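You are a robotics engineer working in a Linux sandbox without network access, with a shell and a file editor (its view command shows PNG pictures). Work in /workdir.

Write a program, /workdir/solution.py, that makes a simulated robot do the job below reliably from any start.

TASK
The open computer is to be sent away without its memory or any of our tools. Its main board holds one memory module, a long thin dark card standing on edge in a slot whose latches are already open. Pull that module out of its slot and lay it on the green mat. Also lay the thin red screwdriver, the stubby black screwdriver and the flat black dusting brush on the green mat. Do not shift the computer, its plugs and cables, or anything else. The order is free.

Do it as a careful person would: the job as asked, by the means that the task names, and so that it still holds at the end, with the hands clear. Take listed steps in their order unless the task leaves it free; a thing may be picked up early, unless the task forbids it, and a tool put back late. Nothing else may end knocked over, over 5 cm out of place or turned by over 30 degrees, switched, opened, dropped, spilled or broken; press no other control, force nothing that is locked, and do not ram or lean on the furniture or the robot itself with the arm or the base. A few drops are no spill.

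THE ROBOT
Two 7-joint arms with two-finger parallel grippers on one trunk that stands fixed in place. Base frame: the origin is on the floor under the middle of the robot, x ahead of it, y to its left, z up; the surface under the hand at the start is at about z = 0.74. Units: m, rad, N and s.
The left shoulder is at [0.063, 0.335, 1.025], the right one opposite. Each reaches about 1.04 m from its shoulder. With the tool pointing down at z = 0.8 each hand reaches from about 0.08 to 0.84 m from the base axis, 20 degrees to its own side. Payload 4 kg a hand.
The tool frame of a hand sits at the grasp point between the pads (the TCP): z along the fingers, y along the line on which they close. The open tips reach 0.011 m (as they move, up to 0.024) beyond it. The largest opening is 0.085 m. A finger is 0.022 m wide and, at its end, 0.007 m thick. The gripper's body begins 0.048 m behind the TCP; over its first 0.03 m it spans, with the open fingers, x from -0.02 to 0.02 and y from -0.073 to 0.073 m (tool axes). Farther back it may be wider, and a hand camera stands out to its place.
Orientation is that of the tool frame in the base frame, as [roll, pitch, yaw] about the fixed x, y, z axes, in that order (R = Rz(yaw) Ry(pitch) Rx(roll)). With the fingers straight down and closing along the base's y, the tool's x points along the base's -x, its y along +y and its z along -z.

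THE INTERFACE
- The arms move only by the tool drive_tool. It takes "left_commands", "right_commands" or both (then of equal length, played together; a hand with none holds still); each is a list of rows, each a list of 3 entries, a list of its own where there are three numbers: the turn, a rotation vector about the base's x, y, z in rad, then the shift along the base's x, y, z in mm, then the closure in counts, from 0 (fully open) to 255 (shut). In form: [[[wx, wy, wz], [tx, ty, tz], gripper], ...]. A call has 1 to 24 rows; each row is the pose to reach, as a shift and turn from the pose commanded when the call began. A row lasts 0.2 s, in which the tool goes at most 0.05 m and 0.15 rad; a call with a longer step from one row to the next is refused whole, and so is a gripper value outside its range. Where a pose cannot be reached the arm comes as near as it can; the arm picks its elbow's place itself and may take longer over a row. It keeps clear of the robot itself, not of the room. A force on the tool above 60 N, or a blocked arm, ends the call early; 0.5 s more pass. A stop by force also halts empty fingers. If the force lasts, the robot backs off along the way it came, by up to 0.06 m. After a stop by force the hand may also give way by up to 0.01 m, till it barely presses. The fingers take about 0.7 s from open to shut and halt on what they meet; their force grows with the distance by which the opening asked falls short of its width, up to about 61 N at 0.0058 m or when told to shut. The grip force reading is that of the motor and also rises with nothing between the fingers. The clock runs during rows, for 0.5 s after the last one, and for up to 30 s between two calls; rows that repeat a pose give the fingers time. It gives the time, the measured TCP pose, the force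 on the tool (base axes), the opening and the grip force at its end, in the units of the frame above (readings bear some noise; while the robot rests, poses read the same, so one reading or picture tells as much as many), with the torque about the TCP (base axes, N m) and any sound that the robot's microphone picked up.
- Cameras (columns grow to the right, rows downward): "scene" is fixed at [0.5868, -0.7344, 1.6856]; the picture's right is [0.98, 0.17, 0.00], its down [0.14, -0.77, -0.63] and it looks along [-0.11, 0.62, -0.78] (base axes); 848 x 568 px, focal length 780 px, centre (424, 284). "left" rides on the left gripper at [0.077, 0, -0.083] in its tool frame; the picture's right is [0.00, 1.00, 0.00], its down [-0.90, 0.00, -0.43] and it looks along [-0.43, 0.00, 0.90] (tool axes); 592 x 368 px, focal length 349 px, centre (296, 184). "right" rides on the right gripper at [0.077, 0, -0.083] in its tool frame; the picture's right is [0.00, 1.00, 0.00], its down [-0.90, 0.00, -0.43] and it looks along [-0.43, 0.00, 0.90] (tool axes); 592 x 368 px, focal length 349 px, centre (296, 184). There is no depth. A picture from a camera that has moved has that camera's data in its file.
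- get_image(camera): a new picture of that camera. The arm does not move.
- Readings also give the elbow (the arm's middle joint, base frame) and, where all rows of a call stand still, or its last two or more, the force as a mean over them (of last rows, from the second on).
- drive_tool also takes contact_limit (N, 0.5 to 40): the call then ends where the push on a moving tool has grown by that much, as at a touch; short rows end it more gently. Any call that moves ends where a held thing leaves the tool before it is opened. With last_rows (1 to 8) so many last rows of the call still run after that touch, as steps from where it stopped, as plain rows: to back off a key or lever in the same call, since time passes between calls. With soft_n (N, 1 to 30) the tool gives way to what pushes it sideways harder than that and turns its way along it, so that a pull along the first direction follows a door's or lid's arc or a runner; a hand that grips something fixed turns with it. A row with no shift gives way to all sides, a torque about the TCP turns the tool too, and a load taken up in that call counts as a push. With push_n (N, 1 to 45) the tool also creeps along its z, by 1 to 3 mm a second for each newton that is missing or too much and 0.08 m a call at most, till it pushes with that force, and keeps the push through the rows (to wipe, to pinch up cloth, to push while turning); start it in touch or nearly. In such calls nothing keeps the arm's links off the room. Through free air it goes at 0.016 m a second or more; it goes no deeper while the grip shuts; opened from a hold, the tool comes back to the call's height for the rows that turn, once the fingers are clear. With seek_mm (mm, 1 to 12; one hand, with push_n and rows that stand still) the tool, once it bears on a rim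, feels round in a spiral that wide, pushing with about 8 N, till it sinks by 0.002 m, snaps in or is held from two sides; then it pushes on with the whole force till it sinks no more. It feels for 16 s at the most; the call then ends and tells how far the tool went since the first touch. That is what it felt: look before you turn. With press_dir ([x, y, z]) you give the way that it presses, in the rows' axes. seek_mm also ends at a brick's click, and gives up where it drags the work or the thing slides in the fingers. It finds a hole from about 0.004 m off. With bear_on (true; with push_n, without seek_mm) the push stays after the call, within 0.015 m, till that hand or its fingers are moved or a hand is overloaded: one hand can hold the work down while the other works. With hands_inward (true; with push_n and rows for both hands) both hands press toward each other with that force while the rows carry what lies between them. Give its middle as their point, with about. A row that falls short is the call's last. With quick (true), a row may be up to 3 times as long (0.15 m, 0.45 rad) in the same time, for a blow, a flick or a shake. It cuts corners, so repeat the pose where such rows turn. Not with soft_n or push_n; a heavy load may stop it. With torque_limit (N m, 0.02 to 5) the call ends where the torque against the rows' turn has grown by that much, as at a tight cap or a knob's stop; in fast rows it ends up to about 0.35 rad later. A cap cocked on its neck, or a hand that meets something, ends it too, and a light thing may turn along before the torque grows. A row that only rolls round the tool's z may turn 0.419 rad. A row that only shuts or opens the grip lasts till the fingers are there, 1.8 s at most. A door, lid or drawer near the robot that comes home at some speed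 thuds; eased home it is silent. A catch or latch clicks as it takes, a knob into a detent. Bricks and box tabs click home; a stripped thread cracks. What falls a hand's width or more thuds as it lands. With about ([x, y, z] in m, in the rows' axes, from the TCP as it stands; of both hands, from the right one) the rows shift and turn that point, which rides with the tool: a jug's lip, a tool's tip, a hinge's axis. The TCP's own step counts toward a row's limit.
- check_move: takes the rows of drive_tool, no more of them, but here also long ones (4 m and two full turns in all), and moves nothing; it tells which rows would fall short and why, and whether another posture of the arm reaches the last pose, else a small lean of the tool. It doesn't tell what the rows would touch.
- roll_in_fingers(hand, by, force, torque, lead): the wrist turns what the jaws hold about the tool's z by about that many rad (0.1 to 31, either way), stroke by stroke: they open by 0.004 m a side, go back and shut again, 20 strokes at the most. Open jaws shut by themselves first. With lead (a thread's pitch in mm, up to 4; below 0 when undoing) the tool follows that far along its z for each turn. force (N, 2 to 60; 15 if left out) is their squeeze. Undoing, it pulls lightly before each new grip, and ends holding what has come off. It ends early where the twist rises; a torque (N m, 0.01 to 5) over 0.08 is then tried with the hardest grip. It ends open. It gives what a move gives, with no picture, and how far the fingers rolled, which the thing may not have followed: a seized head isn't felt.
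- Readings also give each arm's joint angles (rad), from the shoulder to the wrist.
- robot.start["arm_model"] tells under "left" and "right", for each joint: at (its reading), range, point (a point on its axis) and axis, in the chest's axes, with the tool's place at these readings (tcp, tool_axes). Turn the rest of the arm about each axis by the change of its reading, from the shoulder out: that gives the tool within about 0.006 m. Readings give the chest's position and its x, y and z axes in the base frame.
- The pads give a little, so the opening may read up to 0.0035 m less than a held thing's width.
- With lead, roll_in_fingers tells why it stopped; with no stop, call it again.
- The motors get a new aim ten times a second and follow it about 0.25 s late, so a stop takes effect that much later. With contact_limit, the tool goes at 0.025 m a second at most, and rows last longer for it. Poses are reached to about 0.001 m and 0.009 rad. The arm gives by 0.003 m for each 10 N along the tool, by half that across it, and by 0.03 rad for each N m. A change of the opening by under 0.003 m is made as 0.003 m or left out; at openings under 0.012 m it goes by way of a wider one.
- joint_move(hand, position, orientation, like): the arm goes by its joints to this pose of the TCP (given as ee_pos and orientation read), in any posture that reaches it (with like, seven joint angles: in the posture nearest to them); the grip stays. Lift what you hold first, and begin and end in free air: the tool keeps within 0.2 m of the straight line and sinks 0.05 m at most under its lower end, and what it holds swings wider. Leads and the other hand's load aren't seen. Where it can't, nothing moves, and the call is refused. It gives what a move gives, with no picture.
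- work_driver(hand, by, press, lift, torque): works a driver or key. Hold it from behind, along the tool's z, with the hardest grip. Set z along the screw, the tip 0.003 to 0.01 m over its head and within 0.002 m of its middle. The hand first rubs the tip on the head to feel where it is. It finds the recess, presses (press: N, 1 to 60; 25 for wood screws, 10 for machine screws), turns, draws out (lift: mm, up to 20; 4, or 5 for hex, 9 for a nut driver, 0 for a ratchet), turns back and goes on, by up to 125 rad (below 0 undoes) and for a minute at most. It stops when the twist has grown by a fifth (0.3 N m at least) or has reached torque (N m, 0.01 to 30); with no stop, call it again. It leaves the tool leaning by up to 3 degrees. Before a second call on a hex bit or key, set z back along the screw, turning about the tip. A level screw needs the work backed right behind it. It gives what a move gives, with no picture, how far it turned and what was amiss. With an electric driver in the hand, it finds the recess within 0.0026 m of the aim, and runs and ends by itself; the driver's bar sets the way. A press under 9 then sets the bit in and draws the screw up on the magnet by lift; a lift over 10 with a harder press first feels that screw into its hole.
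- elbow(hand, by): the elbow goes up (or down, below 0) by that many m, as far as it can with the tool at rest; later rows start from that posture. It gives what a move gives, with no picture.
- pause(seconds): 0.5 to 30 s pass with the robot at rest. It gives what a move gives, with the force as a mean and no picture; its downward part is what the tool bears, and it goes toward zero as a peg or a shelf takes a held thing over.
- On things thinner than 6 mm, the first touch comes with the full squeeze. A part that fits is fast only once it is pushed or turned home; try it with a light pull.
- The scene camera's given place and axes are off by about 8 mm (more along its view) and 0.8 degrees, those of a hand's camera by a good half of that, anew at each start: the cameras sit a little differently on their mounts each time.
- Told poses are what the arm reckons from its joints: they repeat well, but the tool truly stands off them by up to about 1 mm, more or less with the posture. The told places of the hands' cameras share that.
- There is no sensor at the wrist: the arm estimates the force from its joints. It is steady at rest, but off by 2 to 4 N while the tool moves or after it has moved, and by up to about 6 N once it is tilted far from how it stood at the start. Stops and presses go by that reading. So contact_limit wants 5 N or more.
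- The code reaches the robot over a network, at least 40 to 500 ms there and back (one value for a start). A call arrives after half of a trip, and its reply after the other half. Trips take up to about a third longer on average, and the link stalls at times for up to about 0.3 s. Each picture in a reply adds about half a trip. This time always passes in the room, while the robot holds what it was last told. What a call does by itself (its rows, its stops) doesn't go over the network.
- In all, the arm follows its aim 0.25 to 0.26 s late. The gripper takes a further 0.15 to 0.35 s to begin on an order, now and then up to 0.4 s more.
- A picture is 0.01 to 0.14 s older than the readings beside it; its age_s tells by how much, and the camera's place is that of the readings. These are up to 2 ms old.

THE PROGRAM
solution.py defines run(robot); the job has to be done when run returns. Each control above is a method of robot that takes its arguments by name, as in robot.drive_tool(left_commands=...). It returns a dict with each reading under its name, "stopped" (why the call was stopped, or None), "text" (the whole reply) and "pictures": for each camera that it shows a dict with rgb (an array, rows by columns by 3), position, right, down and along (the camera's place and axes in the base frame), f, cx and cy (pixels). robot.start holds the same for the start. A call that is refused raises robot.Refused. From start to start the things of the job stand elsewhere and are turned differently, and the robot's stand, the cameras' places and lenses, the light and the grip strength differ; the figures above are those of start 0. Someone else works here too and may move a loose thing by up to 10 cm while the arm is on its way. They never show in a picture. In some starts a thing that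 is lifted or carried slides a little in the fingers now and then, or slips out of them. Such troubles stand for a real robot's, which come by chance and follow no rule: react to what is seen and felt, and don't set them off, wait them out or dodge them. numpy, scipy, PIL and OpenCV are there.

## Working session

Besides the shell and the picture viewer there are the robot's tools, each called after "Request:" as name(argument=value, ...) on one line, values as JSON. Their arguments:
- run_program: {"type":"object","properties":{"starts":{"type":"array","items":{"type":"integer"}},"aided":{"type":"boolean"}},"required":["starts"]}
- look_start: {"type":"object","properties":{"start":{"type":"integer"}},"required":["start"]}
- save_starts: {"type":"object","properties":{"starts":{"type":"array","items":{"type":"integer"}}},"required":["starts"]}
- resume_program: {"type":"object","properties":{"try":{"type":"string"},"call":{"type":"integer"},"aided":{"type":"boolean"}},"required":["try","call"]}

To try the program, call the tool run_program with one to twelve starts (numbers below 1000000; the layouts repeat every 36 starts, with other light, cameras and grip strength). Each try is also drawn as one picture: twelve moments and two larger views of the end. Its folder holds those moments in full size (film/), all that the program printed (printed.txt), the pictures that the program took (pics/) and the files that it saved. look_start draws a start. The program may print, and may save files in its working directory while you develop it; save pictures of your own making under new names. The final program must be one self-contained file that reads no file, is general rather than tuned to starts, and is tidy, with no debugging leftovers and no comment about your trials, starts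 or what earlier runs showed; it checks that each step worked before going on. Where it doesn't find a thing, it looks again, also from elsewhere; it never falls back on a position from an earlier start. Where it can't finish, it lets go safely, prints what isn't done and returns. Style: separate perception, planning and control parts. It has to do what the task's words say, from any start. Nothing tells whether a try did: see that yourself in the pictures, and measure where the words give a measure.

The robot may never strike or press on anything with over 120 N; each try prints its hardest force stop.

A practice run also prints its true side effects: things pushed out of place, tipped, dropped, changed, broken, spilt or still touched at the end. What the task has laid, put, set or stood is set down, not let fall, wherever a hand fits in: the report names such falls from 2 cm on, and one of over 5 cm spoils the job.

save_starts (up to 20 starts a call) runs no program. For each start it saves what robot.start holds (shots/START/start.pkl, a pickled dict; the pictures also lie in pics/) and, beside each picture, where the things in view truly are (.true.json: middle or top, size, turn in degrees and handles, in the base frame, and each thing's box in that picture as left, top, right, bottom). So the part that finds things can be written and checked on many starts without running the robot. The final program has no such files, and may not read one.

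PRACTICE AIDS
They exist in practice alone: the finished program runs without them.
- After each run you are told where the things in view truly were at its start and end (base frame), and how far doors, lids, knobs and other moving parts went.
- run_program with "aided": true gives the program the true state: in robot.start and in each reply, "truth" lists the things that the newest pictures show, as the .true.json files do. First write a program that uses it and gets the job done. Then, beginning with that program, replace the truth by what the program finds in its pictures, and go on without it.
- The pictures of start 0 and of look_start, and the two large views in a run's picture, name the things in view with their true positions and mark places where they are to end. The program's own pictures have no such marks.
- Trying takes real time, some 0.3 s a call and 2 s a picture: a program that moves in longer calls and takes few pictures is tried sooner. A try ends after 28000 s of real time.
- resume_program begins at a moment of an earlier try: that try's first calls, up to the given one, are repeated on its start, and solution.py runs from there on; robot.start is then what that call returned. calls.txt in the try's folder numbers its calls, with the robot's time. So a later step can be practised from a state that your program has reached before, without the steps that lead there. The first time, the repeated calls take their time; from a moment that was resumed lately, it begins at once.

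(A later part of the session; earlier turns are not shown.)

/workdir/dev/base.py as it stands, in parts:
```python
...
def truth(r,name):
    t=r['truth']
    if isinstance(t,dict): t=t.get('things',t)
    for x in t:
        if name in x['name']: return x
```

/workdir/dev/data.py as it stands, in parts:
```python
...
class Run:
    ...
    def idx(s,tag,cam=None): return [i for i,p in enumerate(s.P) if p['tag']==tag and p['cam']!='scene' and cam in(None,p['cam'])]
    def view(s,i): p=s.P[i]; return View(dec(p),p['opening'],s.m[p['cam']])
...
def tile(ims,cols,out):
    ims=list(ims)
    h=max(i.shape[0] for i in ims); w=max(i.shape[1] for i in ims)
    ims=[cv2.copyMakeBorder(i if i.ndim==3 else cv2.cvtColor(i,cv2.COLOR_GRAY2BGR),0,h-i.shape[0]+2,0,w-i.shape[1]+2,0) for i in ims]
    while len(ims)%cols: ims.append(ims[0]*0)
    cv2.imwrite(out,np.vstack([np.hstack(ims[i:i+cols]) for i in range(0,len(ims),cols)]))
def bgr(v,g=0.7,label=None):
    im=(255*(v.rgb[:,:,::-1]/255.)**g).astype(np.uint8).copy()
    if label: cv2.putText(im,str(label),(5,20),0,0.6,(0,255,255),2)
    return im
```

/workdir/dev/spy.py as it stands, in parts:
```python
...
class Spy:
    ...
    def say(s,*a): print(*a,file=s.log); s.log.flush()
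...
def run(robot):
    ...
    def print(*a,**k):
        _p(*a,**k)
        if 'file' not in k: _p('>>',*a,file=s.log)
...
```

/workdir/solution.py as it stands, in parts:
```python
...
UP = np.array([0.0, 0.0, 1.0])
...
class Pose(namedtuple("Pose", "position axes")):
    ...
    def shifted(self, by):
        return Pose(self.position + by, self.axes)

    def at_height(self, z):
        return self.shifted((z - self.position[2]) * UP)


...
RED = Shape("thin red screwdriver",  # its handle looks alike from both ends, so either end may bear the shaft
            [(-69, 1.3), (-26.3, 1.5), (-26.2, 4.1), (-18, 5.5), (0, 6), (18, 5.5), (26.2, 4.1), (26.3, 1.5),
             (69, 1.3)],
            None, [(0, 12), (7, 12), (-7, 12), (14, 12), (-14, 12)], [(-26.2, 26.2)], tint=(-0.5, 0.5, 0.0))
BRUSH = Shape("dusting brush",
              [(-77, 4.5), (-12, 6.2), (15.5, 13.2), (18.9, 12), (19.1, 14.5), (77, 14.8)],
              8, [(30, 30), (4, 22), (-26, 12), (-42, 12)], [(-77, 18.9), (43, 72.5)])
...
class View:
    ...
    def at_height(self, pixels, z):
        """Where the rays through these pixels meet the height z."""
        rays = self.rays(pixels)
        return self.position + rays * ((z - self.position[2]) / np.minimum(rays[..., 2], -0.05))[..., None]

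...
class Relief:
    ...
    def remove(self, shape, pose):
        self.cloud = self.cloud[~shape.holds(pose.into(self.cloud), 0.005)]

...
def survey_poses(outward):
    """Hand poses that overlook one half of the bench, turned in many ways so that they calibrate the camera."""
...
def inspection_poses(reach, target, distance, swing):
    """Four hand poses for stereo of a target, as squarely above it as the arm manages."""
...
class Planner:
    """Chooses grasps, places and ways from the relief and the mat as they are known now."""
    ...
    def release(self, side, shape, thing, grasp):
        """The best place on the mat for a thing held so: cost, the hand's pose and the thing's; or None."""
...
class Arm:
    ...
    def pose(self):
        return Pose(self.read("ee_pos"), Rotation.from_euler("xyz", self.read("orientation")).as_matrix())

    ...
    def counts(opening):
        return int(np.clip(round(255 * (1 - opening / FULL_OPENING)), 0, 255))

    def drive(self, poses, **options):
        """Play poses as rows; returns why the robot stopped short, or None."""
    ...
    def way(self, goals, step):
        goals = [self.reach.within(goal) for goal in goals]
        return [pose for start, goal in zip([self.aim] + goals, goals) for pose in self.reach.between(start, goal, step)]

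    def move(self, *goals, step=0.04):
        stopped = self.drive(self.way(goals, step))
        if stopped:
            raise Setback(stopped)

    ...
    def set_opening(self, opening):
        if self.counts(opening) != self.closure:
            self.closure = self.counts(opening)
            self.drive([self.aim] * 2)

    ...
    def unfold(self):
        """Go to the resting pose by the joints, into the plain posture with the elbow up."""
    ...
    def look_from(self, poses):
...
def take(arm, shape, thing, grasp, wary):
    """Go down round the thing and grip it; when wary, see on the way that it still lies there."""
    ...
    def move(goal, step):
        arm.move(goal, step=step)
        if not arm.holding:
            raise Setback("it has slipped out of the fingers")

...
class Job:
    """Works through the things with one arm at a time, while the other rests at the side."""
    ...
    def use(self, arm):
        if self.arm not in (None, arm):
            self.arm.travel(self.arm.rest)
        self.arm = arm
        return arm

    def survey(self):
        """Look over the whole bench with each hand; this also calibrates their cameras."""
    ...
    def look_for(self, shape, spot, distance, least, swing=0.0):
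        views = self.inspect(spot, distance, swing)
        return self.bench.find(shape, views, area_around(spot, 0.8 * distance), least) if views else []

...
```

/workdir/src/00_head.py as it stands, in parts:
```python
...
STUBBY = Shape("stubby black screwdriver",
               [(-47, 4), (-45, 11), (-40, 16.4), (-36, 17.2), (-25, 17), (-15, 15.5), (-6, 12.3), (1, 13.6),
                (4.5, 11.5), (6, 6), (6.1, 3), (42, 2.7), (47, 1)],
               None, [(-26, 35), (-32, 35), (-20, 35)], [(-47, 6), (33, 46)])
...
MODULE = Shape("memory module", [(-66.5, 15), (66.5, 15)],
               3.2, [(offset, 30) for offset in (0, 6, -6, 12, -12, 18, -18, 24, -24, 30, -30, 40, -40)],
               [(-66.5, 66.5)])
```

```bash
cd /workdir && for s in 15 36 39; do echo "### $s"; dev/ll 007_start$s 118 | grep -v "^confirms\|^search\|^located" | awk '/^plan/{p=$0} {a[NR]=$0} /^>>.*held thing/{print p; for(i=NR-6;i<NR;i++) print a[i]; w=1} w&&/TRUTH/{print; w=0; print ""}'; done
```

```text
### 15
plan ('right', 1.4, 1.14, 'pitch', -5, [0.028, -0.0, 0.02], 0.048, '[0.6, 0.132, 0.746] yaw -45 sl 0', 1.033)
  149.6 elbow r [0.6497, -0.3263, 0.9901] F [-1.7, 0.9, -0.2] op 0.0484 0.1 {'by': 0.03760992147563358}  
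  150.3 drive r [0.6494, -0.3263, 0.9725] F [-1.7, 0.5, 2.3] op 0.0484 0.0   
  153.7 drive r [0.6515, -0.326, 0.9275] F [-1.2, 1.0, 7.4] op 0.0489 1.2 {'contact_limit': 6}  
  155.4 drive r [0.651, -0.326, 0.9279] F [-1.5, 0.5, 9.7] op 0.0299 43.2   
-- carry
  158.5 drive r [0.6497, -0.3262, 0.9526] F [-0.6, 1.5, -2.1] op 0.0 31.9  stopped in row 11 (right hand): the held th
    TRUTH dusting brush [0.599, 0.126, 0.746] -35.0 0 [0.742, 0.75]

plan ('left', 0.56, 0.92, 'pitch', 10, [0.004, -0.0, 0.02], 0.03, '[0.704, 0.236, 0.748] yaw 150 sl 0', 1.033)
  376.8 drive l [0.3945, -0.2762, 0.9902] F [0.7, 1.2, -1.1] op 0.0304 0.1   
  378.1 drive l [0.3947, -0.2753, 0.8705] F [1.5, 0.3, 0.2] op 0.0304 0.1   
  381.9 drive l [0.3946, -0.2755, 0.8266] F [0.5, 1.3, 3.2] op 0.0304 0.3 {'contact_limit': 6}  
  383.5 drive l [0.3971, -0.2752, 0.8298] F [2.4, 1.9, 6.9] op 0.0117 42.7   
-- carry
  385.3 drive l [0.3942, -0.2753, 0.8447] F [1.2, -0.6, -0.3] op 0.0 30.3  stopped in row 8 (left hand): the held thin
    TRUTH small red screwdriver [0.392, -0.257, 0.807] -1.0 0 [0.802, 0.813]

### 36
plan ('right', 2.05, 1.85, 'pitch', -15, [0.024, -0.0, 0.022], 0.048, '[0.664, 0.1, 0.746] yaw 90 sl 0', 1.015)
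  155.8 drive r [0.6956, -0.2955, 0.9292] F [-3.9, -1.9, 7.4] op 0.0304 49.0   
-- carry
  158.7 drive r [0.6961, -0.2958, 0.9547] F [-1.5, 0.9, -2.3] op 0.0304 48.9   
  160.0 drive r [0.6963, -0.2958, 1.0135] F [-0.6, -0.5, -1.5] op 0.0304 49.0   
  164.2 drive r [0.6298, 0.1026, 1.0148] F [-0.3, -2.2, 0.0] op 0.03 49.3   
  166.8 drive r [0.6641, 0.1231, 0.8076] F [-0.3, 0.2, -1.6] op 0.0 34.7  stopped in row 9 (right hand): the held thin
    TRUTH dusting brush [0.661, 0.098, 0.746] 91.0 0 [0.742, 0.75]

plan ('left', 0.42, 0.8, 'pitch', 5, [-0.028, 0.0, 0.013], 0.053, '[0.616, 0.236, 0.7592] yaw -45 sl 0', 1.03)
  258.9 drive l [0.3928, -0.1024, 0.9254] F [-0.9, 0.3, 0.5] op 0.0532 0.1 {'contact_limit': 6}  
  260.9 drive l [0.3927, -0.1025, 0.9261] F [-0.8, 0.3, 0.8] op 0.036 48.6   
-- carry
  264.0 drive l [0.3928, -0.1034, 0.9558] F [-2.8, -0.8, -1.0] op 0.036 48.8   
  265.6 drive l [0.3923, -0.1027, 1.0296] F [0.5, -1.4, -2.2] op 0.036 49.2   
  268.6 drive l [0.5303, 0.1407, 1.0293] F [-2.3, 0.1, -1.2] op 0.0 37.4  stopped in row 12 (left hand): the held thin
    TRUTH stubby screwdriver [0.527, 0.078, 0.749] 85.0 166 [0.722, 0.777]

### 39
plan ('left', 2.94, 3.36, 'pitch', 0, [0.04, 0.024, 0.0], 0.01, '[0.624, 0.244, 0.7436] yaw 120 sl 0', 1.017)
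  660.1 elbow l [0.4096, -0.1731, 0.9901] F [0.2, -0.7, -0.9] op 0.0108 0.1 {'by': 0.03612221944628913}  
  661.9 drive l [0.4102, -0.173, 0.8442] F [0.2, -0.6, 0.4] op 0.0108 0.1   
  665.4 drive l [0.4101, -0.1726, 0.7989] F [-0.2, 0.5, -0.4] op 0.0108 0.1 {'contact_limit': 6}  
  667.4 drive l [0.4112, -0.1725, 0.7987] F [2.3, -0.2, -0.3] op 0.0033 42.0   
-- carry
  670.9 drive l [0.41, -0.1732, 0.829] F [0.6, -0.6, -0.4] op 0.0 38.5  stopped in row 11 (left hand): the held thing 
    TRUTH four gigabyte memory module [0.409, -0.21, 0.765] 2.0 82 [0.761, 0.768]
```

```bash
cd /workdir/dev && cat > v7.py <<'EOF'
from data import *
ims=[]
for run,s in(('007_start19',STUBBY),('007_start36',STUBBY),('007_start39',MODULE)):
    r=Run(run)
    print(run,[(k[:10],[i for i,_ in g][0]) for k,g in itertools.groupby(enumerate(r.P),lambda x:x[1]['tag'])][:22])
    I=r.idx('close '+s.name); J=r.idx('far '+s.name)
    for i in ([I[0],I[2],I[4]] if run[-2:]=='19' else [I[4],I[6],J[0]] if run[-2:]=='36' else [I[0],I[4],I[6]]):
        v=r.view(i); im=bgr(v,0.6,f'{run} {i}'); ims.append(im)
tile(ims,3,'a.png')
EOF
python v7.py; ./lg 007_start19 125 | grep -A4 "===== stubby" | head -5; ./lg 007_start36 125 | grep -B1 "located stubby" | tail -2
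```

```text
007_start19 [('survey', 0), ('close dust', 18), ('pick dusti', 22), ('close dust', 24), ('close stub', 28), ('resurvey', 40), ('close stub', 58), ('close thin', 74), ('pick thin ', 82), ('close thin', 84), ('close memo', 88), ('review', 104), ('close stub', 108), ('resurvey', 120), ('close stub', 138), ('resurvey', 166), ('close stub', 184)]
007_start36 [('survey', 0), ('close dust', 18), ('pick dusti', 22), ('close dust', 24), ('close stub', 28), ('pick stubb', 36), ('close stub', 38), ('far stubby', 42), ('close stub', 46), ('resurvey', 54), ('close thin', 72), ('pick thin ', 76), ('close thin', 78), ('close memo', 82), ('review', 90), ('close stub', 94), ('far stubby', 98), ('close stub', 102), ('resurvey', 110), ('close stub', 128)]
007_start39 [('survey', 0), ('close dust', 18), ('pick dusti', 22), ('close dust', 23), ('pick dusti', 27), ('close dust', 29), ('close stub', 33), ('pick stubb', 41), ('close stub', 43), ('close thin', 47), ('pick thin ', 51), ('close thin', 53), ('resurvey', 57), ('close memo', 75), ('far memory', 87), ('close memo', 91), ('resurvey', 103), ('review', 121), ('close memo', 125), ('far memory', 129), ('close memo', 133), ('resurvey', 141)]
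===== stubby black screwdriver
search 0.41 [0.5753, -0.3457, 0.8958] yaw 77 sl -5 | 0.39 [0.6422, -0.2378, 0.9106] yaw -64 sl -0 | 0.39 [0.4341, -0.4105, 0.
-- close stubby black screwdriver
search 0.47 [0.5803, -0.3751, 0.8977] yaw -1 sl -4 | 0.45 [0.5409, -0.3794, 0.8964] yaw -171 sl -3 | 0.40 [0.5755, -0.347, 0.
-- close stubby black screwdriver
search 0.53 [0.9332, 0.0439, 0.7573] yaw 81 sl 5 | 0.52 [0.9314, 0.0042, 0.7574] yaw -90 sl 7 | 0.34 [0.8236, 0.1347, 0.7518]
located stubby black screwdriver [0.9332, 0.0439, 0.7573] yaw 81 sl 5
```

View /workdir/dev/a.png

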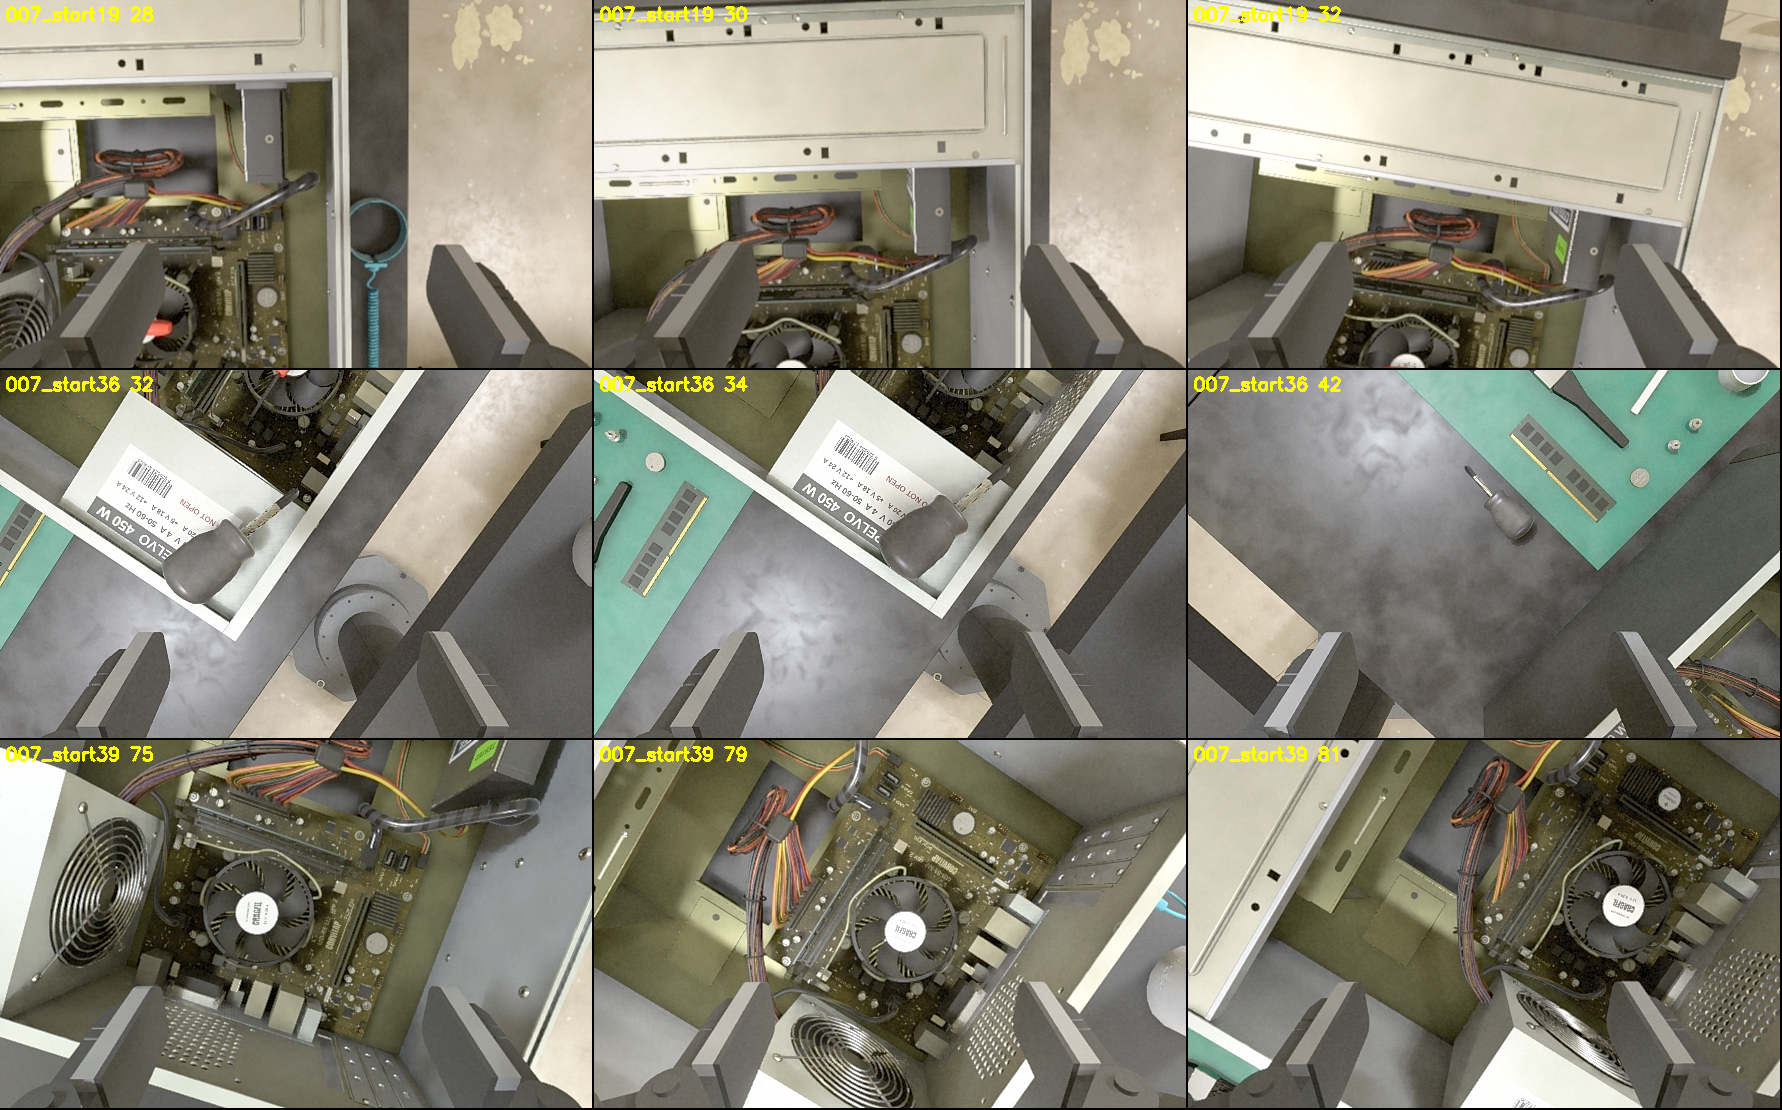

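```bash
cd /workdir && cat > dev/drop.py <<'EOF'

# ---- development experiment: let things go on the way and record how they lie
KEY={STUBBY:'stubby screwdriver',RED:'small red screwdriver',BRUSH:'dusting brush',MODULE:'four gigabyte memory module'}
def _run(robot):
    job=Job(robot); rng=np.random.default_rng(int(robot.start['pictures']['scene']['rgb'].sum()))
    for a in job.arms.values(): a.unfold()
    job.survey()
    tp=lambda s:np.array(robot.truth[KEY[s]]['centre'])
    for shape in (RED,MODULE,STUBBY,BRUSH):
        robot.say('=====',shape.name)
        try:
            for k in range(4):
                F=job.look_for(shape,tp(shape),job.CLOSE,0.45)
                if not F: break
                thing=F[0]; job.bench.relief.remove(shape,thing)
                plan=Planner(job.bench,{s:a.reach for s,a in job.arms.items()}).plan(shape,thing,{s:(a is not job.arm)*(20 if k else 0.5) for s,a in job.arms.items()},[])
                if plan is None: break
                if plan.side!=job.arm.side: job.use(job.arms[plan.side]); continue
                a=job.arm
                try: take(a,shape,thing,plan.grasp,True)
                except Setback as e: robot.say('setback',e); continue
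                u=rng.random(); early,mid={MODULE:(0.5,0.7),RED:(0.25,0.55),STUBBY:(0.15,0.35),BRUSH:(0.1,0.25)}[shape]
                try:
                    a.move(a.aim.shifted(rng.uniform(0.015,0.04)*UP),step=0.003)
                    if u>early: a.move(a.aim.at_height(plan.carry_z if u>mid else rng.uniform(a.aim.position[2],plan.carry_z)),step=0.02)
                    if u>mid:
                        w=a.way([plan.release.at_height(plan.carry_z)],0.025); n=1+int(len(w)*rng.uniform(0,0.75)); w=w[:n+3]; c=a.closure; a.closure=a.counts(a.opening+0.012)
                        rows=[[Rotation.from_matrix(p.axes@a.aim.axes.T).as_rotvec().tolist(),(1000*(p.position-a.aim.position)).tolist(),c if i<n-1 else a.closure] for i,p in enumerate(w)][:24]
                        a.reading=robot.drive_tool(**{a.side+'_commands':rows}); a.aim=a.pose; a.drive([a.aim]*2)
                    else: a.set_opening(a.opening+0.009)
                except Setback as e: robot.say('setback',e)
                robot.say('let go at',a.pose.position.round(3),(a.pose.position-plan.grasp.pose.position).round(3))
                robot.tag='resurvey '+shape.name
                for b in sorted(job.arms.values(),key=lambda b:b is not a): job.use(b).look_from(survey_poses(b.outward))
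                if tp(shape)[2]>0.7:
                    robot.tag='fallen '+shape.name
                    for b in sorted(job.arms.values(),key=lambda b:b is not job.arm): job.use(b).look_from(inspection_poses(b.reach,tp(shape)+np.append(rng.normal(0,0.008,2),0),job.CLOSE,0))
                break
        except Setback as e: print('setback',shape.name,e)
EOF
cat src/*.py dev/spy.py dev/drop.py > solution.py; python -c "import solution"
```

```text
(no output)
```

Request:
run_program(starts=[42,43,44,45,46,47,48,49,50,51,52,55], aided=true)

```text
start 42: the program ran to its end; ended at 605 s after 346 calls; force stops 0; side effects: dust brush was dropped, not set down; stubby screwdriver was dropped, not set down; memory was dropped, not set down; red screwdriver was dropped, not set down; stubby screwdriver doesn't lie flat; small red screwdriver was let fall 23 cm into its place; picture: runs/008_start42/film.png
truly, at the start (base frame, m): four gigabyte memory module middle [0.511, -0.214, 0.773], turned 0.0 degrees; green antistatic mat top [0.71, 0.22, 0.742], turned 0.0 degrees; small red screwdriver middle [0.445, -0.208, 0.807], turned 0.0 degrees; dusting brush middle [0.678, -0.336, 0.907], turned -113.0 degrees; stubby screwdriver middle [0.43, -0.07, 0.911], turned 0.0 degrees; wrist strap clip middle [0.332, -0.335, 0.86], turned -180.0 degrees; power supply fan middle [0.425, -0.102, 0.822], turned to -0.0 degrees (shut 0.0, open 360.0); cooler fan middle [0.445, -0.225, 0.794], turned to -0.0 degrees (shut 0.0, open 360.0); eight gigabyte memory module middle [0.6, 0.1, 0.744], turned 2.0 degrees; lower rear twist pin of the cooler middle [0.408, -0.262, 0.785], turned to 0.0 degrees (shut 0.0, open 90.0); upper rear twist pin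 of the cooler middle [0.408, -0.188, 0.785], turned to 0.0 degrees (shut 0.0, open 90.0); fan lead middle [0.486, -0.208, 0.793]; new coin cell middle [0.65, 0.035, 0.744], turned 0.0 degrees; yellow and orange power wires middle [0.545, -0.192, 0.81]; yellow and red power wires middle [0.544, -0.199, 0.808]; grey and black power wires middle [0.544, -0.206, 0.807]
truly, at the end (base frame, m): four gigabyte memory module middle [0.588, -0.135, 0.76], turned -90.0 degrees; green antistatic mat top [0.71, 0.22, 0.742], turned 0.0 degrees; small red screwdriver middle [0.484, 0.122, 0.745], turned -111.0 degrees; dusting brush middle [0.671, 0.092, 0.748], turned 75.0 degrees; stubby screwdriver middle [0.342, 0.039, 0.754], turned -91.0 degrees; eight gigabyte memory module middle [0.6, 0.1, 0.744], turned 2.0 degrees; new coin cell middle [0.648, 0.036, 0.744], turned -2.0 degrees; thumbscrew middle [0.695, 0.035, 0.751], turned 0.0 degrees; paste spreader middle [0.734, 0.093, 0.744], turned 16.0 degrees; thumbscrew middle [0.725, 0.035, 0.751], turned 0.0 degrees; lid of the paste pot middle [0.797, 0.092, 0.745], turned -2.0 degrees; power supply fan middle [0.425, -0.102, 0.822], turned to 0.0 degrees (shut 0.0, open 360.0); pot of thermal paste middle [0.795, 0.04, 0.751], turned -90.0 degrees; upper latch of the outer memory slot middle [0.511, -0.136, 0.768], turned to 28.0 degrees (shut 0.0, open 28.0); upper latch of the inner memory slot middle [0.501, -0.136, 0.768], turned to 28.0 degrees (shut 0.0, open 28.0); processor power lead middle [0.456, -0.137, 0.784]
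truly, parts that move: power supply fan turns from 0 (shut) to 360 (open) degrees: -0 at the start, -0 to -0 on the way, 0 at the end; cooler fan turns from 0 (shut) to 360 (open) degrees: -0 at the start, -0 to 0.2 on the way, 0.2 at the end; lower rear twist pin of the cooler turns from 0 (shut) to 90 (open) degrees: 0 at the start, 0 to 0 on the way, 0 at the end; upper rear twist pin of the cooler turns from 0 (shut) to 90 (open) degrees: 0 at the start, 0 to 0 on the way, 0 at the end; power supply rocker switch turns from -11 (shut) to 11 (open) degrees: -11 at the start, -11 to -11 on the way, -11 at the end; upper latch of the inner memory slot turns from 0 (shut) to 28 (open) degrees: 28 at the start, 28 to 28 on the way, 28 at the end; upper latch of the outer memory slot turns from 0 (shut) to 28 (open) degrees: 28 at the start, 28 to 28 on the way, 28 at the end; lower front twist pin of the cooler turns from 0 (shut) to 90 (open) degrees: 0 at the start, 0 to 0 on the way, 0 at the end

start 43: the program ran to its end; ended at 640 s after 351 calls; force stops 0; side effects: stubby screwdriver was dropped, not set down; red screwdriver was dropped, not set down; stubby screwdriver doesn't lie flat; small red screwdriver was let fall 25 cm into its place; stubby screwdriver was let fall 24 cm into its place; picture: runs/008_start43/film.png
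truly, at the start (base frame, m): four gigabyte memory module middle [0.461, -0.214, 0.773], turned 0.0 degrees; green antistatic mat top [0.66, 0.22, 0.742], turned 0.0 degrees; small red screwdriver middle [0.395, -0.208, 0.807], turned 0.0 degrees; dusting brush middle [0.637, -0.153, 0.907], turned -116.0 degrees; stubby screwdriver middle [0.382, -0.086, 0.911], turned 39.0 degrees; wrist strap clip middle [0.282, -0.335, 0.86], turned -180.0 degrees; power supply fan middle [0.375, -0.102, 0.822], turned to -0.0 degrees (shut 0.0, open 360.0); power supply rocker switch middle [0.297, -0.074, 0.806], turned to -11.0 degrees (shut -11.0, open 11.0); yellow disk power wires middle [0.507, -0.308, 0.821]; wrapped sata cable middle [0.504, -0.324, 0.816]; cooler fan middle [0.395, -0.225, 0.794], turned to -0.0 degrees (shut 0.0, open 360.0); red disk power wires middle [0.51, -0.308, 0.816]; data plug at the disk middle [0.521, -0.359, 0.826], turned -176.0 degrees; processor power lead middle [0.406, -0.137, 0.784]; lower rear twist pin of the cooler middle [0.358, -0.262, 0.785], turned to 0.0 degrees (shut 0.0, open 90.0); lower front twist pin of the cooler middle [0.432, -0.262, 0.785], turned to 0.0 degrees (shut 0.0, open 90.0)
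truly, at the end (base frame, m): four gigabyte memory module middle [0.472, -0.215, 0.771], turned 0.0 degrees; green antistatic mat top [0.66, 0.22, 0.742], turned 0.0 degrees; small red screwdriver middle [0.49, -0.079, 0.754], turned 14.0 degrees; dusting brush middle [0.638, -0.154, 0.907], turned -116.0 degrees; computer middle [0.499, -0.213, 0.823], turned 0.0 degrees; yellow and orange power wires middle [0.495, -0.192, 0.81]; yellow and black power wires middle [0.495, -0.195, 0.808]; yellow and red power wires middle [0.494, -0.199, 0.808]; black and brown power wires middle [0.494, -0.202, 0.806]; grey and black power wires middle [0.494, -0.206, 0.807]; computer power button middle [0.698, -0.165, 0.823], slid to -0.0 (shut 0.0, open 0.002); purple and black power wires middle [0.494, -0.209, 0.805]; red power wires middle [0.494, -0.213, 0.806]; red and black power wires middle [0.495, -0.22, 0.804]; red and black power wires middle [0.495, -0.226, 0.803]; orange power wires middle [0.495, -0.229, 0.801]
truly, parts that move: power supply fan turns from 0 (shut) to 360 (open) degrees: -0 at the start, -0 to -0 on the way, 0 at the end; power supply rocker switch turns from -11 (shut) to 11 (open) degrees: -11 at the start, -11 to -11 on the way, -11 at the end; cooler fan turns from 0 (shut) to 360 (open) degrees: -0 at the start, -0 to 0.1 on the way, 0.1 at the end; lower rear twist pin of the cooler turns from 0 (shut) to 90 (open) degrees: 0 at the start, 0 to 0 on the way, 0 at the end; lower front twist pin of the cooler turns from 0 (shut) to 90 (open) degrees: 0 at the start, 0 to 0 on the way, 0 at the end; computer power button slides from 0 (shut) to 2 (open) mm: -0 at the start, -0 to -0 on the way, -0 at the end; upper rear twist pin of the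 cooler turns from 0 (shut) to 90 (open) degrees: 0 at the start, 0 to 0 on the way, 0 at the end; upper front twist pin of the cooler turns from 0 (shut) to 90 (open) degrees: -0 at the start, -0 to -0 on the way, -0 at the end

start 44: the program ran to its end; ended at 655 s after 325 calls; force stops 0; side effects: stubby screwdriver on the floor; red screwdriver was dropped, not set down; stubby screwdriver was dropped, not set down; dust brush was dropped, not set down; four gigabyte memory module was let fall 3 cm into its place; small red screwdriver was let fall 10 cm into its place; picture: runs/008_start44/film.png
truly, at the start (base frame, m): four gigabyte memory module middle [0.511, -0.214, 0.773], turned 0.0 degrees; green antistatic mat top [0.71, 0.22, 0.742], turned 0.0 degrees; small red screwdriver middle [0.445, -0.208, 0.807], turned 0.0 degrees; dusting brush middle [0.674, -0.248, 0.907], turned 83.0 degrees; stubby screwdriver middle [0.43, -0.07, 0.911], turned 0.0 degrees; power supply fan middle [0.425, -0.102, 0.822], turned to -0.0 degrees (shut 0.0, open 360.0); power supply rocker switch middle [0.347, -0.074, 0.806], turned to -11.0 degrees (shut -11.0, open 11.0); eight gigabyte memory module middle [0.6, 0.1, 0.744], turned 2.0 degrees; processor power lead middle [0.456, -0.137, 0.784]; wrist strap clip middle [0.332, -0.335, 0.86], turned -180.0 degrees; upper latch of the inner memory slot middle [0.501, -0.136, 0.768], turned to 28.0 degrees (shut 0.0, open 28.0); upper latch of the outer memory slot middle [0.511, -0.136, 0.768], turned to 28.0 degrees (shut 0.0, open 28.0); fan plug middle [0.484, -0.146, 0.766], turned 0.0 degrees; new coin cell middle [0.65, 0.035, 0.744], turned 0.0 degrees; yellow and orange power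 wires middle [0.545, -0.192, 0.81]; processor power plug middle [0.412, -0.159, 0.767], turned 0.0 degrees
truly, at the end (base frame, m): four gigabyte memory module middle [0.511, -0.211, 0.775], turned 0.0 degrees; green antistatic mat top [0.71, 0.22, 0.742], turned 0.0 degrees; small red screwdriver middle [0.44, -0.188, 0.806], turned -8.0 degrees; dusting brush middle [0.679, -0.092, 0.909], turned 151.0 degrees; yellow and orange power wires middle [0.545, -0.192, 0.81]; yellow and black power wires middle [0.545, -0.195, 0.808]; yellow and red power wires middle [0.544, -0.199, 0.808]; black and brown power wires middle [0.544, -0.202, 0.806]; computer middle [0.549, -0.213, 0.823], turned 0.0 degrees; grey and black power wires middle [0.544, -0.206, 0.807]; purple and black power wires middle [0.544, -0.209, 0.805]; red power wires middle [0.544, -0.213, 0.806]; black and green power wires middle [0.545, -0.215, 0.803]; red and black power wires middle [0.545, -0.22, 0.804]; red and black power wires middle [0.545, -0.226, 0.803]; power supply fan middle [0.425, -0.102, 0.822], turned to 0.0 degrees (shut 0.0, open 360.0)
truly, parts that move: power supply fan turns from 0 (shut) to 360 (open) degrees: -0 at the start, -0 to -0 on the way, 0 at the end; power supply rocker switch turns from -11 (shut) to 11 (open) degrees: -11 at the start, -11 to -11 on the way, -11 at the end; upper latch of the inner memory slot turns from 0 (shut) to 28 (open) degrees: 28 at the start, 28 to 28 on the way, 28 at the end; upper latch of the outer memory slot turns from 0 (shut) to 28 (open) degrees: 28 at the start, 28 to 28 on the way, 28 at the end; upper rear twist pin of the cooler turns from 0 (shut) to 90 (open) degrees: 0 at the start, 0 to 0 on the way, 0 at the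 end; cooler fan turns from 0 (shut) to 360 (open) degrees: -0 at the start, -0.1 to 0.3 on the way, -0.1 at the end; lower rear twist pin of the cooler turns from 0 (shut) to 90 (open) degrees: 0 at the start, 0 to 0 on the way, 0 at the end; lower front twist pin of the cooler turns from 0 (shut) to 90 (open) degrees: 0 at the start, 0 to 0 on the way, 0 at the end

start 45: the program ran to its end; ended at 655 s after 350 calls; force stops 0; side effects: stubby screwdriver is still touched; stubby screwdriver was dropped, not set down; red screwdriver was dropped, not set down; memory was dropped, not set down; stubby screwdriver doesn't lie flat; four gigabyte memory module was let fall 8 cm into its place; picture: runs/008_start45/film.png
truly, at the start (base frame, m): four gigabyte memory module middle [0.411, -0.214, 0.773], turned 0.0 degrees; green antistatic mat top [0.61, 0.22, 0.742], turned 0.0 degrees; small red screwdriver middle [0.345, -0.208, 0.807], turned 0.0 degrees; dusting brush middle [0.571, -0.238, 0.907], turned -92.0 degrees; stubby screwdriver middle [0.33, -0.07, 0.911], turned 0.0 degrees; yellow disk power wires middle [0.457, -0.308, 0.821]; wrapped sata cable middle [0.454, -0.324, 0.816]; red disk power wires middle [0.46, -0.308, 0.816]; disk power plug middle [0.47, -0.358, 0.803], turned 179.0 degrees; fitted hard disk middle [0.55, -0.349, 0.818], turned 179.0 degrees; red and black power wires middle [0.445, -0.226, 0.803]; red and black power wires middle [0.445, -0.22, 0.804]; orange power wires middle [0.445, -0.229, 0.801]; red power wires middle [0.444, -0.213, 0.806]; orange and blue power wires middle [0.445, -0.222, 0.802]; grey and black power wires middle [0.444, -0.206, 0.807]
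truly, at the end (base frame, m): four gigabyte memory module middle [0.411, -0.21, 0.775], turned 0.0 degrees; green antistatic mat top [0.61, 0.22, 0.742], turned 0.0 degrees; small red screwdriver middle [0.392, -0.171, 0.762], turned 175.0 degrees; dusting brush middle [0.572, -0.237, 0.907], turned -92.0 degrees; stubby screwdriver middle [0.172, 0.003, 0.745], turned 90.0 degrees; computer middle [0.449, -0.213, 0.823], turned 0.0 degrees; yellow and orange power wires middle [0.445, -0.192, 0.81]; yellow and red power wires middle [0.444, -0.199, 0.808]; yellow and black power wires middle [0.445, -0.195, 0.808]; grey and black power wires middle [0.444, -0.206, 0.807]; red power wires middle [0.444, -0.213, 0.806]; black and brown power wires middle [0.444, -0.202, 0.806]; yellow disk power wires middle [0.457, -0.308, 0.821]; red and black power wires middle [0.445, -0.22, 0.804]; red and black power wires middle [0.445, -0.226, 0.803]; red disk power wires middle [0.46, -0.308, 0.816]
truly, parts that move: lower latch of the inner memory slot turns from 0 (shut) to 28 (open) degrees: 28 at the start, 28 to 28 on the way, 28 at the end; lower front twist pin of the cooler turns from 0 (shut) to 90 (open) degrees: 0 at the start, 0 to 0 on the way, 0 at the end; power supply fan turns from 0 (shut) to 360 (open) degrees: -0 at the start, -0 to -0 on the way, 0 at the end; lower rear twist pin of the cooler turns from 0 (shut) to 90 (open) degrees: 0 at the start, 0 to 0 on the way, 0 at the end; cooler fan turns from 0 (shut) to 360 (open) degrees: -0 at the start, -0 to 4.1 on the way, 3.3 at the end; upper front twist pin of the cooler turns from 0 (shut) to 90 (open) degrees: -0 at the start, -0 to -0 on the way, -0 at the end; upper latch of the outer memory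 slot turns from 0 (shut) to 28 (open) degrees: 28 at the start, 28 to 28 on the way, 28 at the end; upper rear twist pin of the cooler turns from 0 (shut) to 90 (open) degrees: 0 at the start, 0 to 0 on the way, 0 at the end

start 46: the program ran to its end; ended at 723 s after 350 calls; force stops 0; side effects: dust brush was dropped, not set down; red screwdriver was dropped, not set down; four gigabyte memory module was let fall 3 cm into its place; small red screwdriver was let fall 6 cm into its place; dusting brush was let fall 10 cm into its place; stubby screwdriver was let fall 4 cm into its place; picture: runs/008_start46/film.png
truly, at the start (base frame, m): four gigabyte memory module middle [0.411, -0.214, 0.773], turned 0.0 degrees; green antistatic mat top [0.61, 0.22, 0.742], turned 0.0 degrees; small red screwdriver middle [0.345, -0.208, 0.807], turned 0.0 degrees; dusting brush middle [0.59, -0.204, 0.907], turned -95.0 degrees; stubby screwdriver middle [0.331, -0.058, 0.911], turned -165.0 degrees; new coin cell middle [0.55, 0.035, 0.744], turned 0.0 degrees; thumbscrew middle [0.595, 0.035, 0.751], turned 0.0 degrees; eight gigabyte memory module middle [0.5, 0.1, 0.744], turned 2.0 degrees; thumbscrew middle [0.625, 0.035, 0.751], turned 0.0 degrees; paste spreader middle [0.631, 0.095, 0.744], turned 10.0 degrees; wrist strap clip middle [0.232, -0.335, 0.86], turned -180.0 degrees; pot of thermal paste middle [0.695, 0.04, 0.751], turned -90.0 degrees; lid of the paste pot middle [0.695, 0.092, 0.745], turned 0.0 degrees; power supply fan middle [0.325, -0.102, 0.822], turned to -0.0 degrees (shut 0.0, open 360.0); yellow and orange power wires middle [0.445, -0.192, 0.81]; computer middle [0.449, -0.213, 0.823], turned 0.0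 degrees
truly, at the end (base frame, m): four gigabyte memory module middle [0.411, -0.214, 0.773], turned 0.0 degrees; green antistatic mat top [0.61, 0.22, 0.742], turned 0.0 degrees; small red screwdriver middle [0.294, -0.208, 0.768], turned -177.0 degrees; dusting brush middle [0.56, -0.036, 0.908], turned -78.0 degrees; stubby screwdriver middle [0.33, -0.059, 0.911], turned -164.0 degrees; yellow and orange power wires middle [0.445, -0.192, 0.81]; yellow and black power wires middle [0.445, -0.195, 0.808]; power supply fan middle [0.325, -0.102, 0.822], turned to 0.0 degrees (shut 0.0, open 360.0); yellow and red power wires middle [0.444, -0.199, 0.808]; black and brown power wires middle [0.444, -0.202, 0.806]; grey and black power wires middle [0.444, -0.206, 0.807]; purple and black power wires middle [0.444, -0.209, 0.805]; computer middle [0.449, -0.213, 0.823], turned 0.0 degrees; red power wires middle [0.444, -0.213, 0.806]; upper latch of the outer memory slot middle [0.411, -0.136, 0.768], turned to 28.0 degrees (shut 0.0, open 28.0); black and green power wires middle [0.445, -0.215, 0.803]
truly, parts that move: power supply fan turns from 0 (shut) to 360 (open) degrees: -0 at the start, -0 to -0 on the way, 0 at the end; cooler fan turns from 0 (shut) to 360 (open) degrees: -0 at the start, -0.2 to 2 on the way, 2 at the end; lower front twist pin of the cooler turns from 0 (shut) to 90 (open) degrees: 0 at the start, 0 to 0 on the way, 0 at the end; lower rear twist pin of the cooler turns from 0 (shut) to 90 (open) degrees: 0 at the start, 0 to 0 on the way, 0 at the end; upper front twist pin of the cooler turns from 0 (shut) to 90 (open) degrees: -0 at the start, -0 to -0 on the way, -0 at the end; upper rear twist pin of the cooler turns from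 0 (shut) to 90 (open) degrees: 0 at the start, 0 to 0 on the way, 0 at the end; processor load plate and lever turns from 0 (shut) to 100 (open) degrees: -0 at the start, -0 to -0 on the way, -0 at the end; lower latch of the inner memory slot turns from 0 (shut) to 28 (open) degrees: 28 at the start, 28 to 28 on the way, 28 at the end

start 47: the program ran to its end; ended at 603 s after 349 calls; force stops 0; side effects: stubby screwdriver was dropped, not set down; dust brush was dropped, not set down; stubby screwdriver doesn't lie flat; dusting brush was let fall 13 cm into its place; stubby screwdriver was let fall 23 cm into its place; picture: runs/008_start47/film.png
truly, at the start (base frame, m): four gigabyte memory module middle [0.461, -0.214, 0.773], turned 0.0 degrees; green antistatic mat top [0.66, 0.22, 0.742], turned 0.0 degrees; small red screwdriver middle [0.395, -0.208, 0.807], turned 0.0 degrees; dusting brush middle [0.635, -0.161, 0.907], turned -114.0 degrees; stubby screwdriver middle [0.356, -0.054, 0.911], turned 166.0 degrees; wrist strap clip middle [0.282, -0.335, 0.86], turned -180.0 degrees; power supply fan middle [0.375, -0.102, 0.822], turned to -0.0 degrees (shut 0.0, open 360.0); cooler fan middle [0.395, -0.225, 0.794], turned to -0.0 degrees (shut 0.0, open 360.0); power supply rocker switch middle [0.297, -0.074, 0.806], turned to -11.0 degrees (shut -11.0, open 11.0); upper rear twist pin of the cooler middle [0.358, -0.188, 0.785], turned to 0.0 degrees (shut 0.0, open 90.0); lower rear twist pin of the cooler middle [0.358, -0.262, 0.785], turned to 0.0 degrees (shut 0.0, open 90.0); fan lead middle [0.436, -0.208, 0.793]; yellow and orange power wires middle [0.495, -0.192, 0.81]; yellow and red power wires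 middle [0.494, -0.199, 0.808]; yellow and black power wires middle [0.495, -0.195, 0.808]; grey and black power wires middle [0.494, -0.206, 0.807]
truly, at the end (base frame, m): four gigabyte memory module middle [0.464, -0.214, 0.773], turned 0.0 degrees; green antistatic mat top [0.66, 0.22, 0.742], turned 0.0 degrees; small red screwdriver middle [0.435, -0.22, 0.806], turned 170.0 degrees; dusting brush middle [0.54, -0.003, 0.755], turned -168.0 degrees; stubby screwdriver middle [0.66, 0.26, 0.751], turned 42.0 degrees; processor power lead middle [0.406, -0.137, 0.784]; upper latch of the outer memory slot middle [0.461, -0.136, 0.768], turned to 28.0 degrees (shut 0.0, open 28.0); upper latch of the inner memory slot middle [0.451, -0.136, 0.768], turned to 28.0 degrees (shut 0.0, open 28.0); eight gigabyte memory module middle [0.55, 0.1, 0.744], turned 1.0 degrees; yellow and orange power wires middle [0.495, -0.192, 0.81]; fan plug middle [0.434, -0.146, 0.766], turned 0.0 degrees; new coin cell middle [0.6, 0.035, 0.744], turned 0.0 degrees; yellow and black power wires middle [0.495, -0.195, 0.808]; yellow and red power wires middle [0.494, -0.199, 0.808]; grey and black power wires middle [0.494, -0.206, 0.807]; upper front twist pin of the cooler middle [0.432, -0.188, 0.785], turned to -0.0 degrees (shut 0.0, open 90.0)
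truly, parts that move: power supply fan turns from 0 (shut) to 360 (open) degrees: -0 at the start, -0 to -0 on the way, 0 at the end; cooler fan turns from 0 (shut) to 360 (open) degrees: -0 at the start, -1 to 0.5 on the way, 0.3 at the end; power supply rocker switch turns from -11 (shut) to 11 (open) degrees: -11 at the start, -11 to -11 on the way, -11 at the end; upper rear twist pin of the cooler turns from 0 (shut) to 90 (open) degrees: 0 at the start, 0 to 0 on the way, 0 at the end; lower rear twist pin of the cooler turns from 0 (shut) to 90 (open) degrees: 0 at the start, 0 to 0 on the way, 0 at the end; lower front twist pin of the cooler turns from 0 (shut) to 90 (open) degrees: 0 at the start, 0 to 0 on the way, 0 at the end; upper latch of the outer memory slot turns from 0 (shut) to 28 (open) degrees: 28 at the start, 28 to 28 on the way, 28 at the end; upper front twist pin of the cooler turns from 0 (shut) to 90 (open) degrees: -0 at the start, -0 to -0 on the way, -0 at the end

start 48: the program ran to its end; ended at 631 s after 358 calls; force stops 0; side effects: memory was dropped, not set down; red screwdriver was dropped, not set down; dust brush was dropped, not set down; four gigabyte memory module was let fall 23 cm into its place; small red screwdriver was let fall 25 cm into its place; dusting brush was let fall 7 cm into its place; picture: runs/008_start48/film.png
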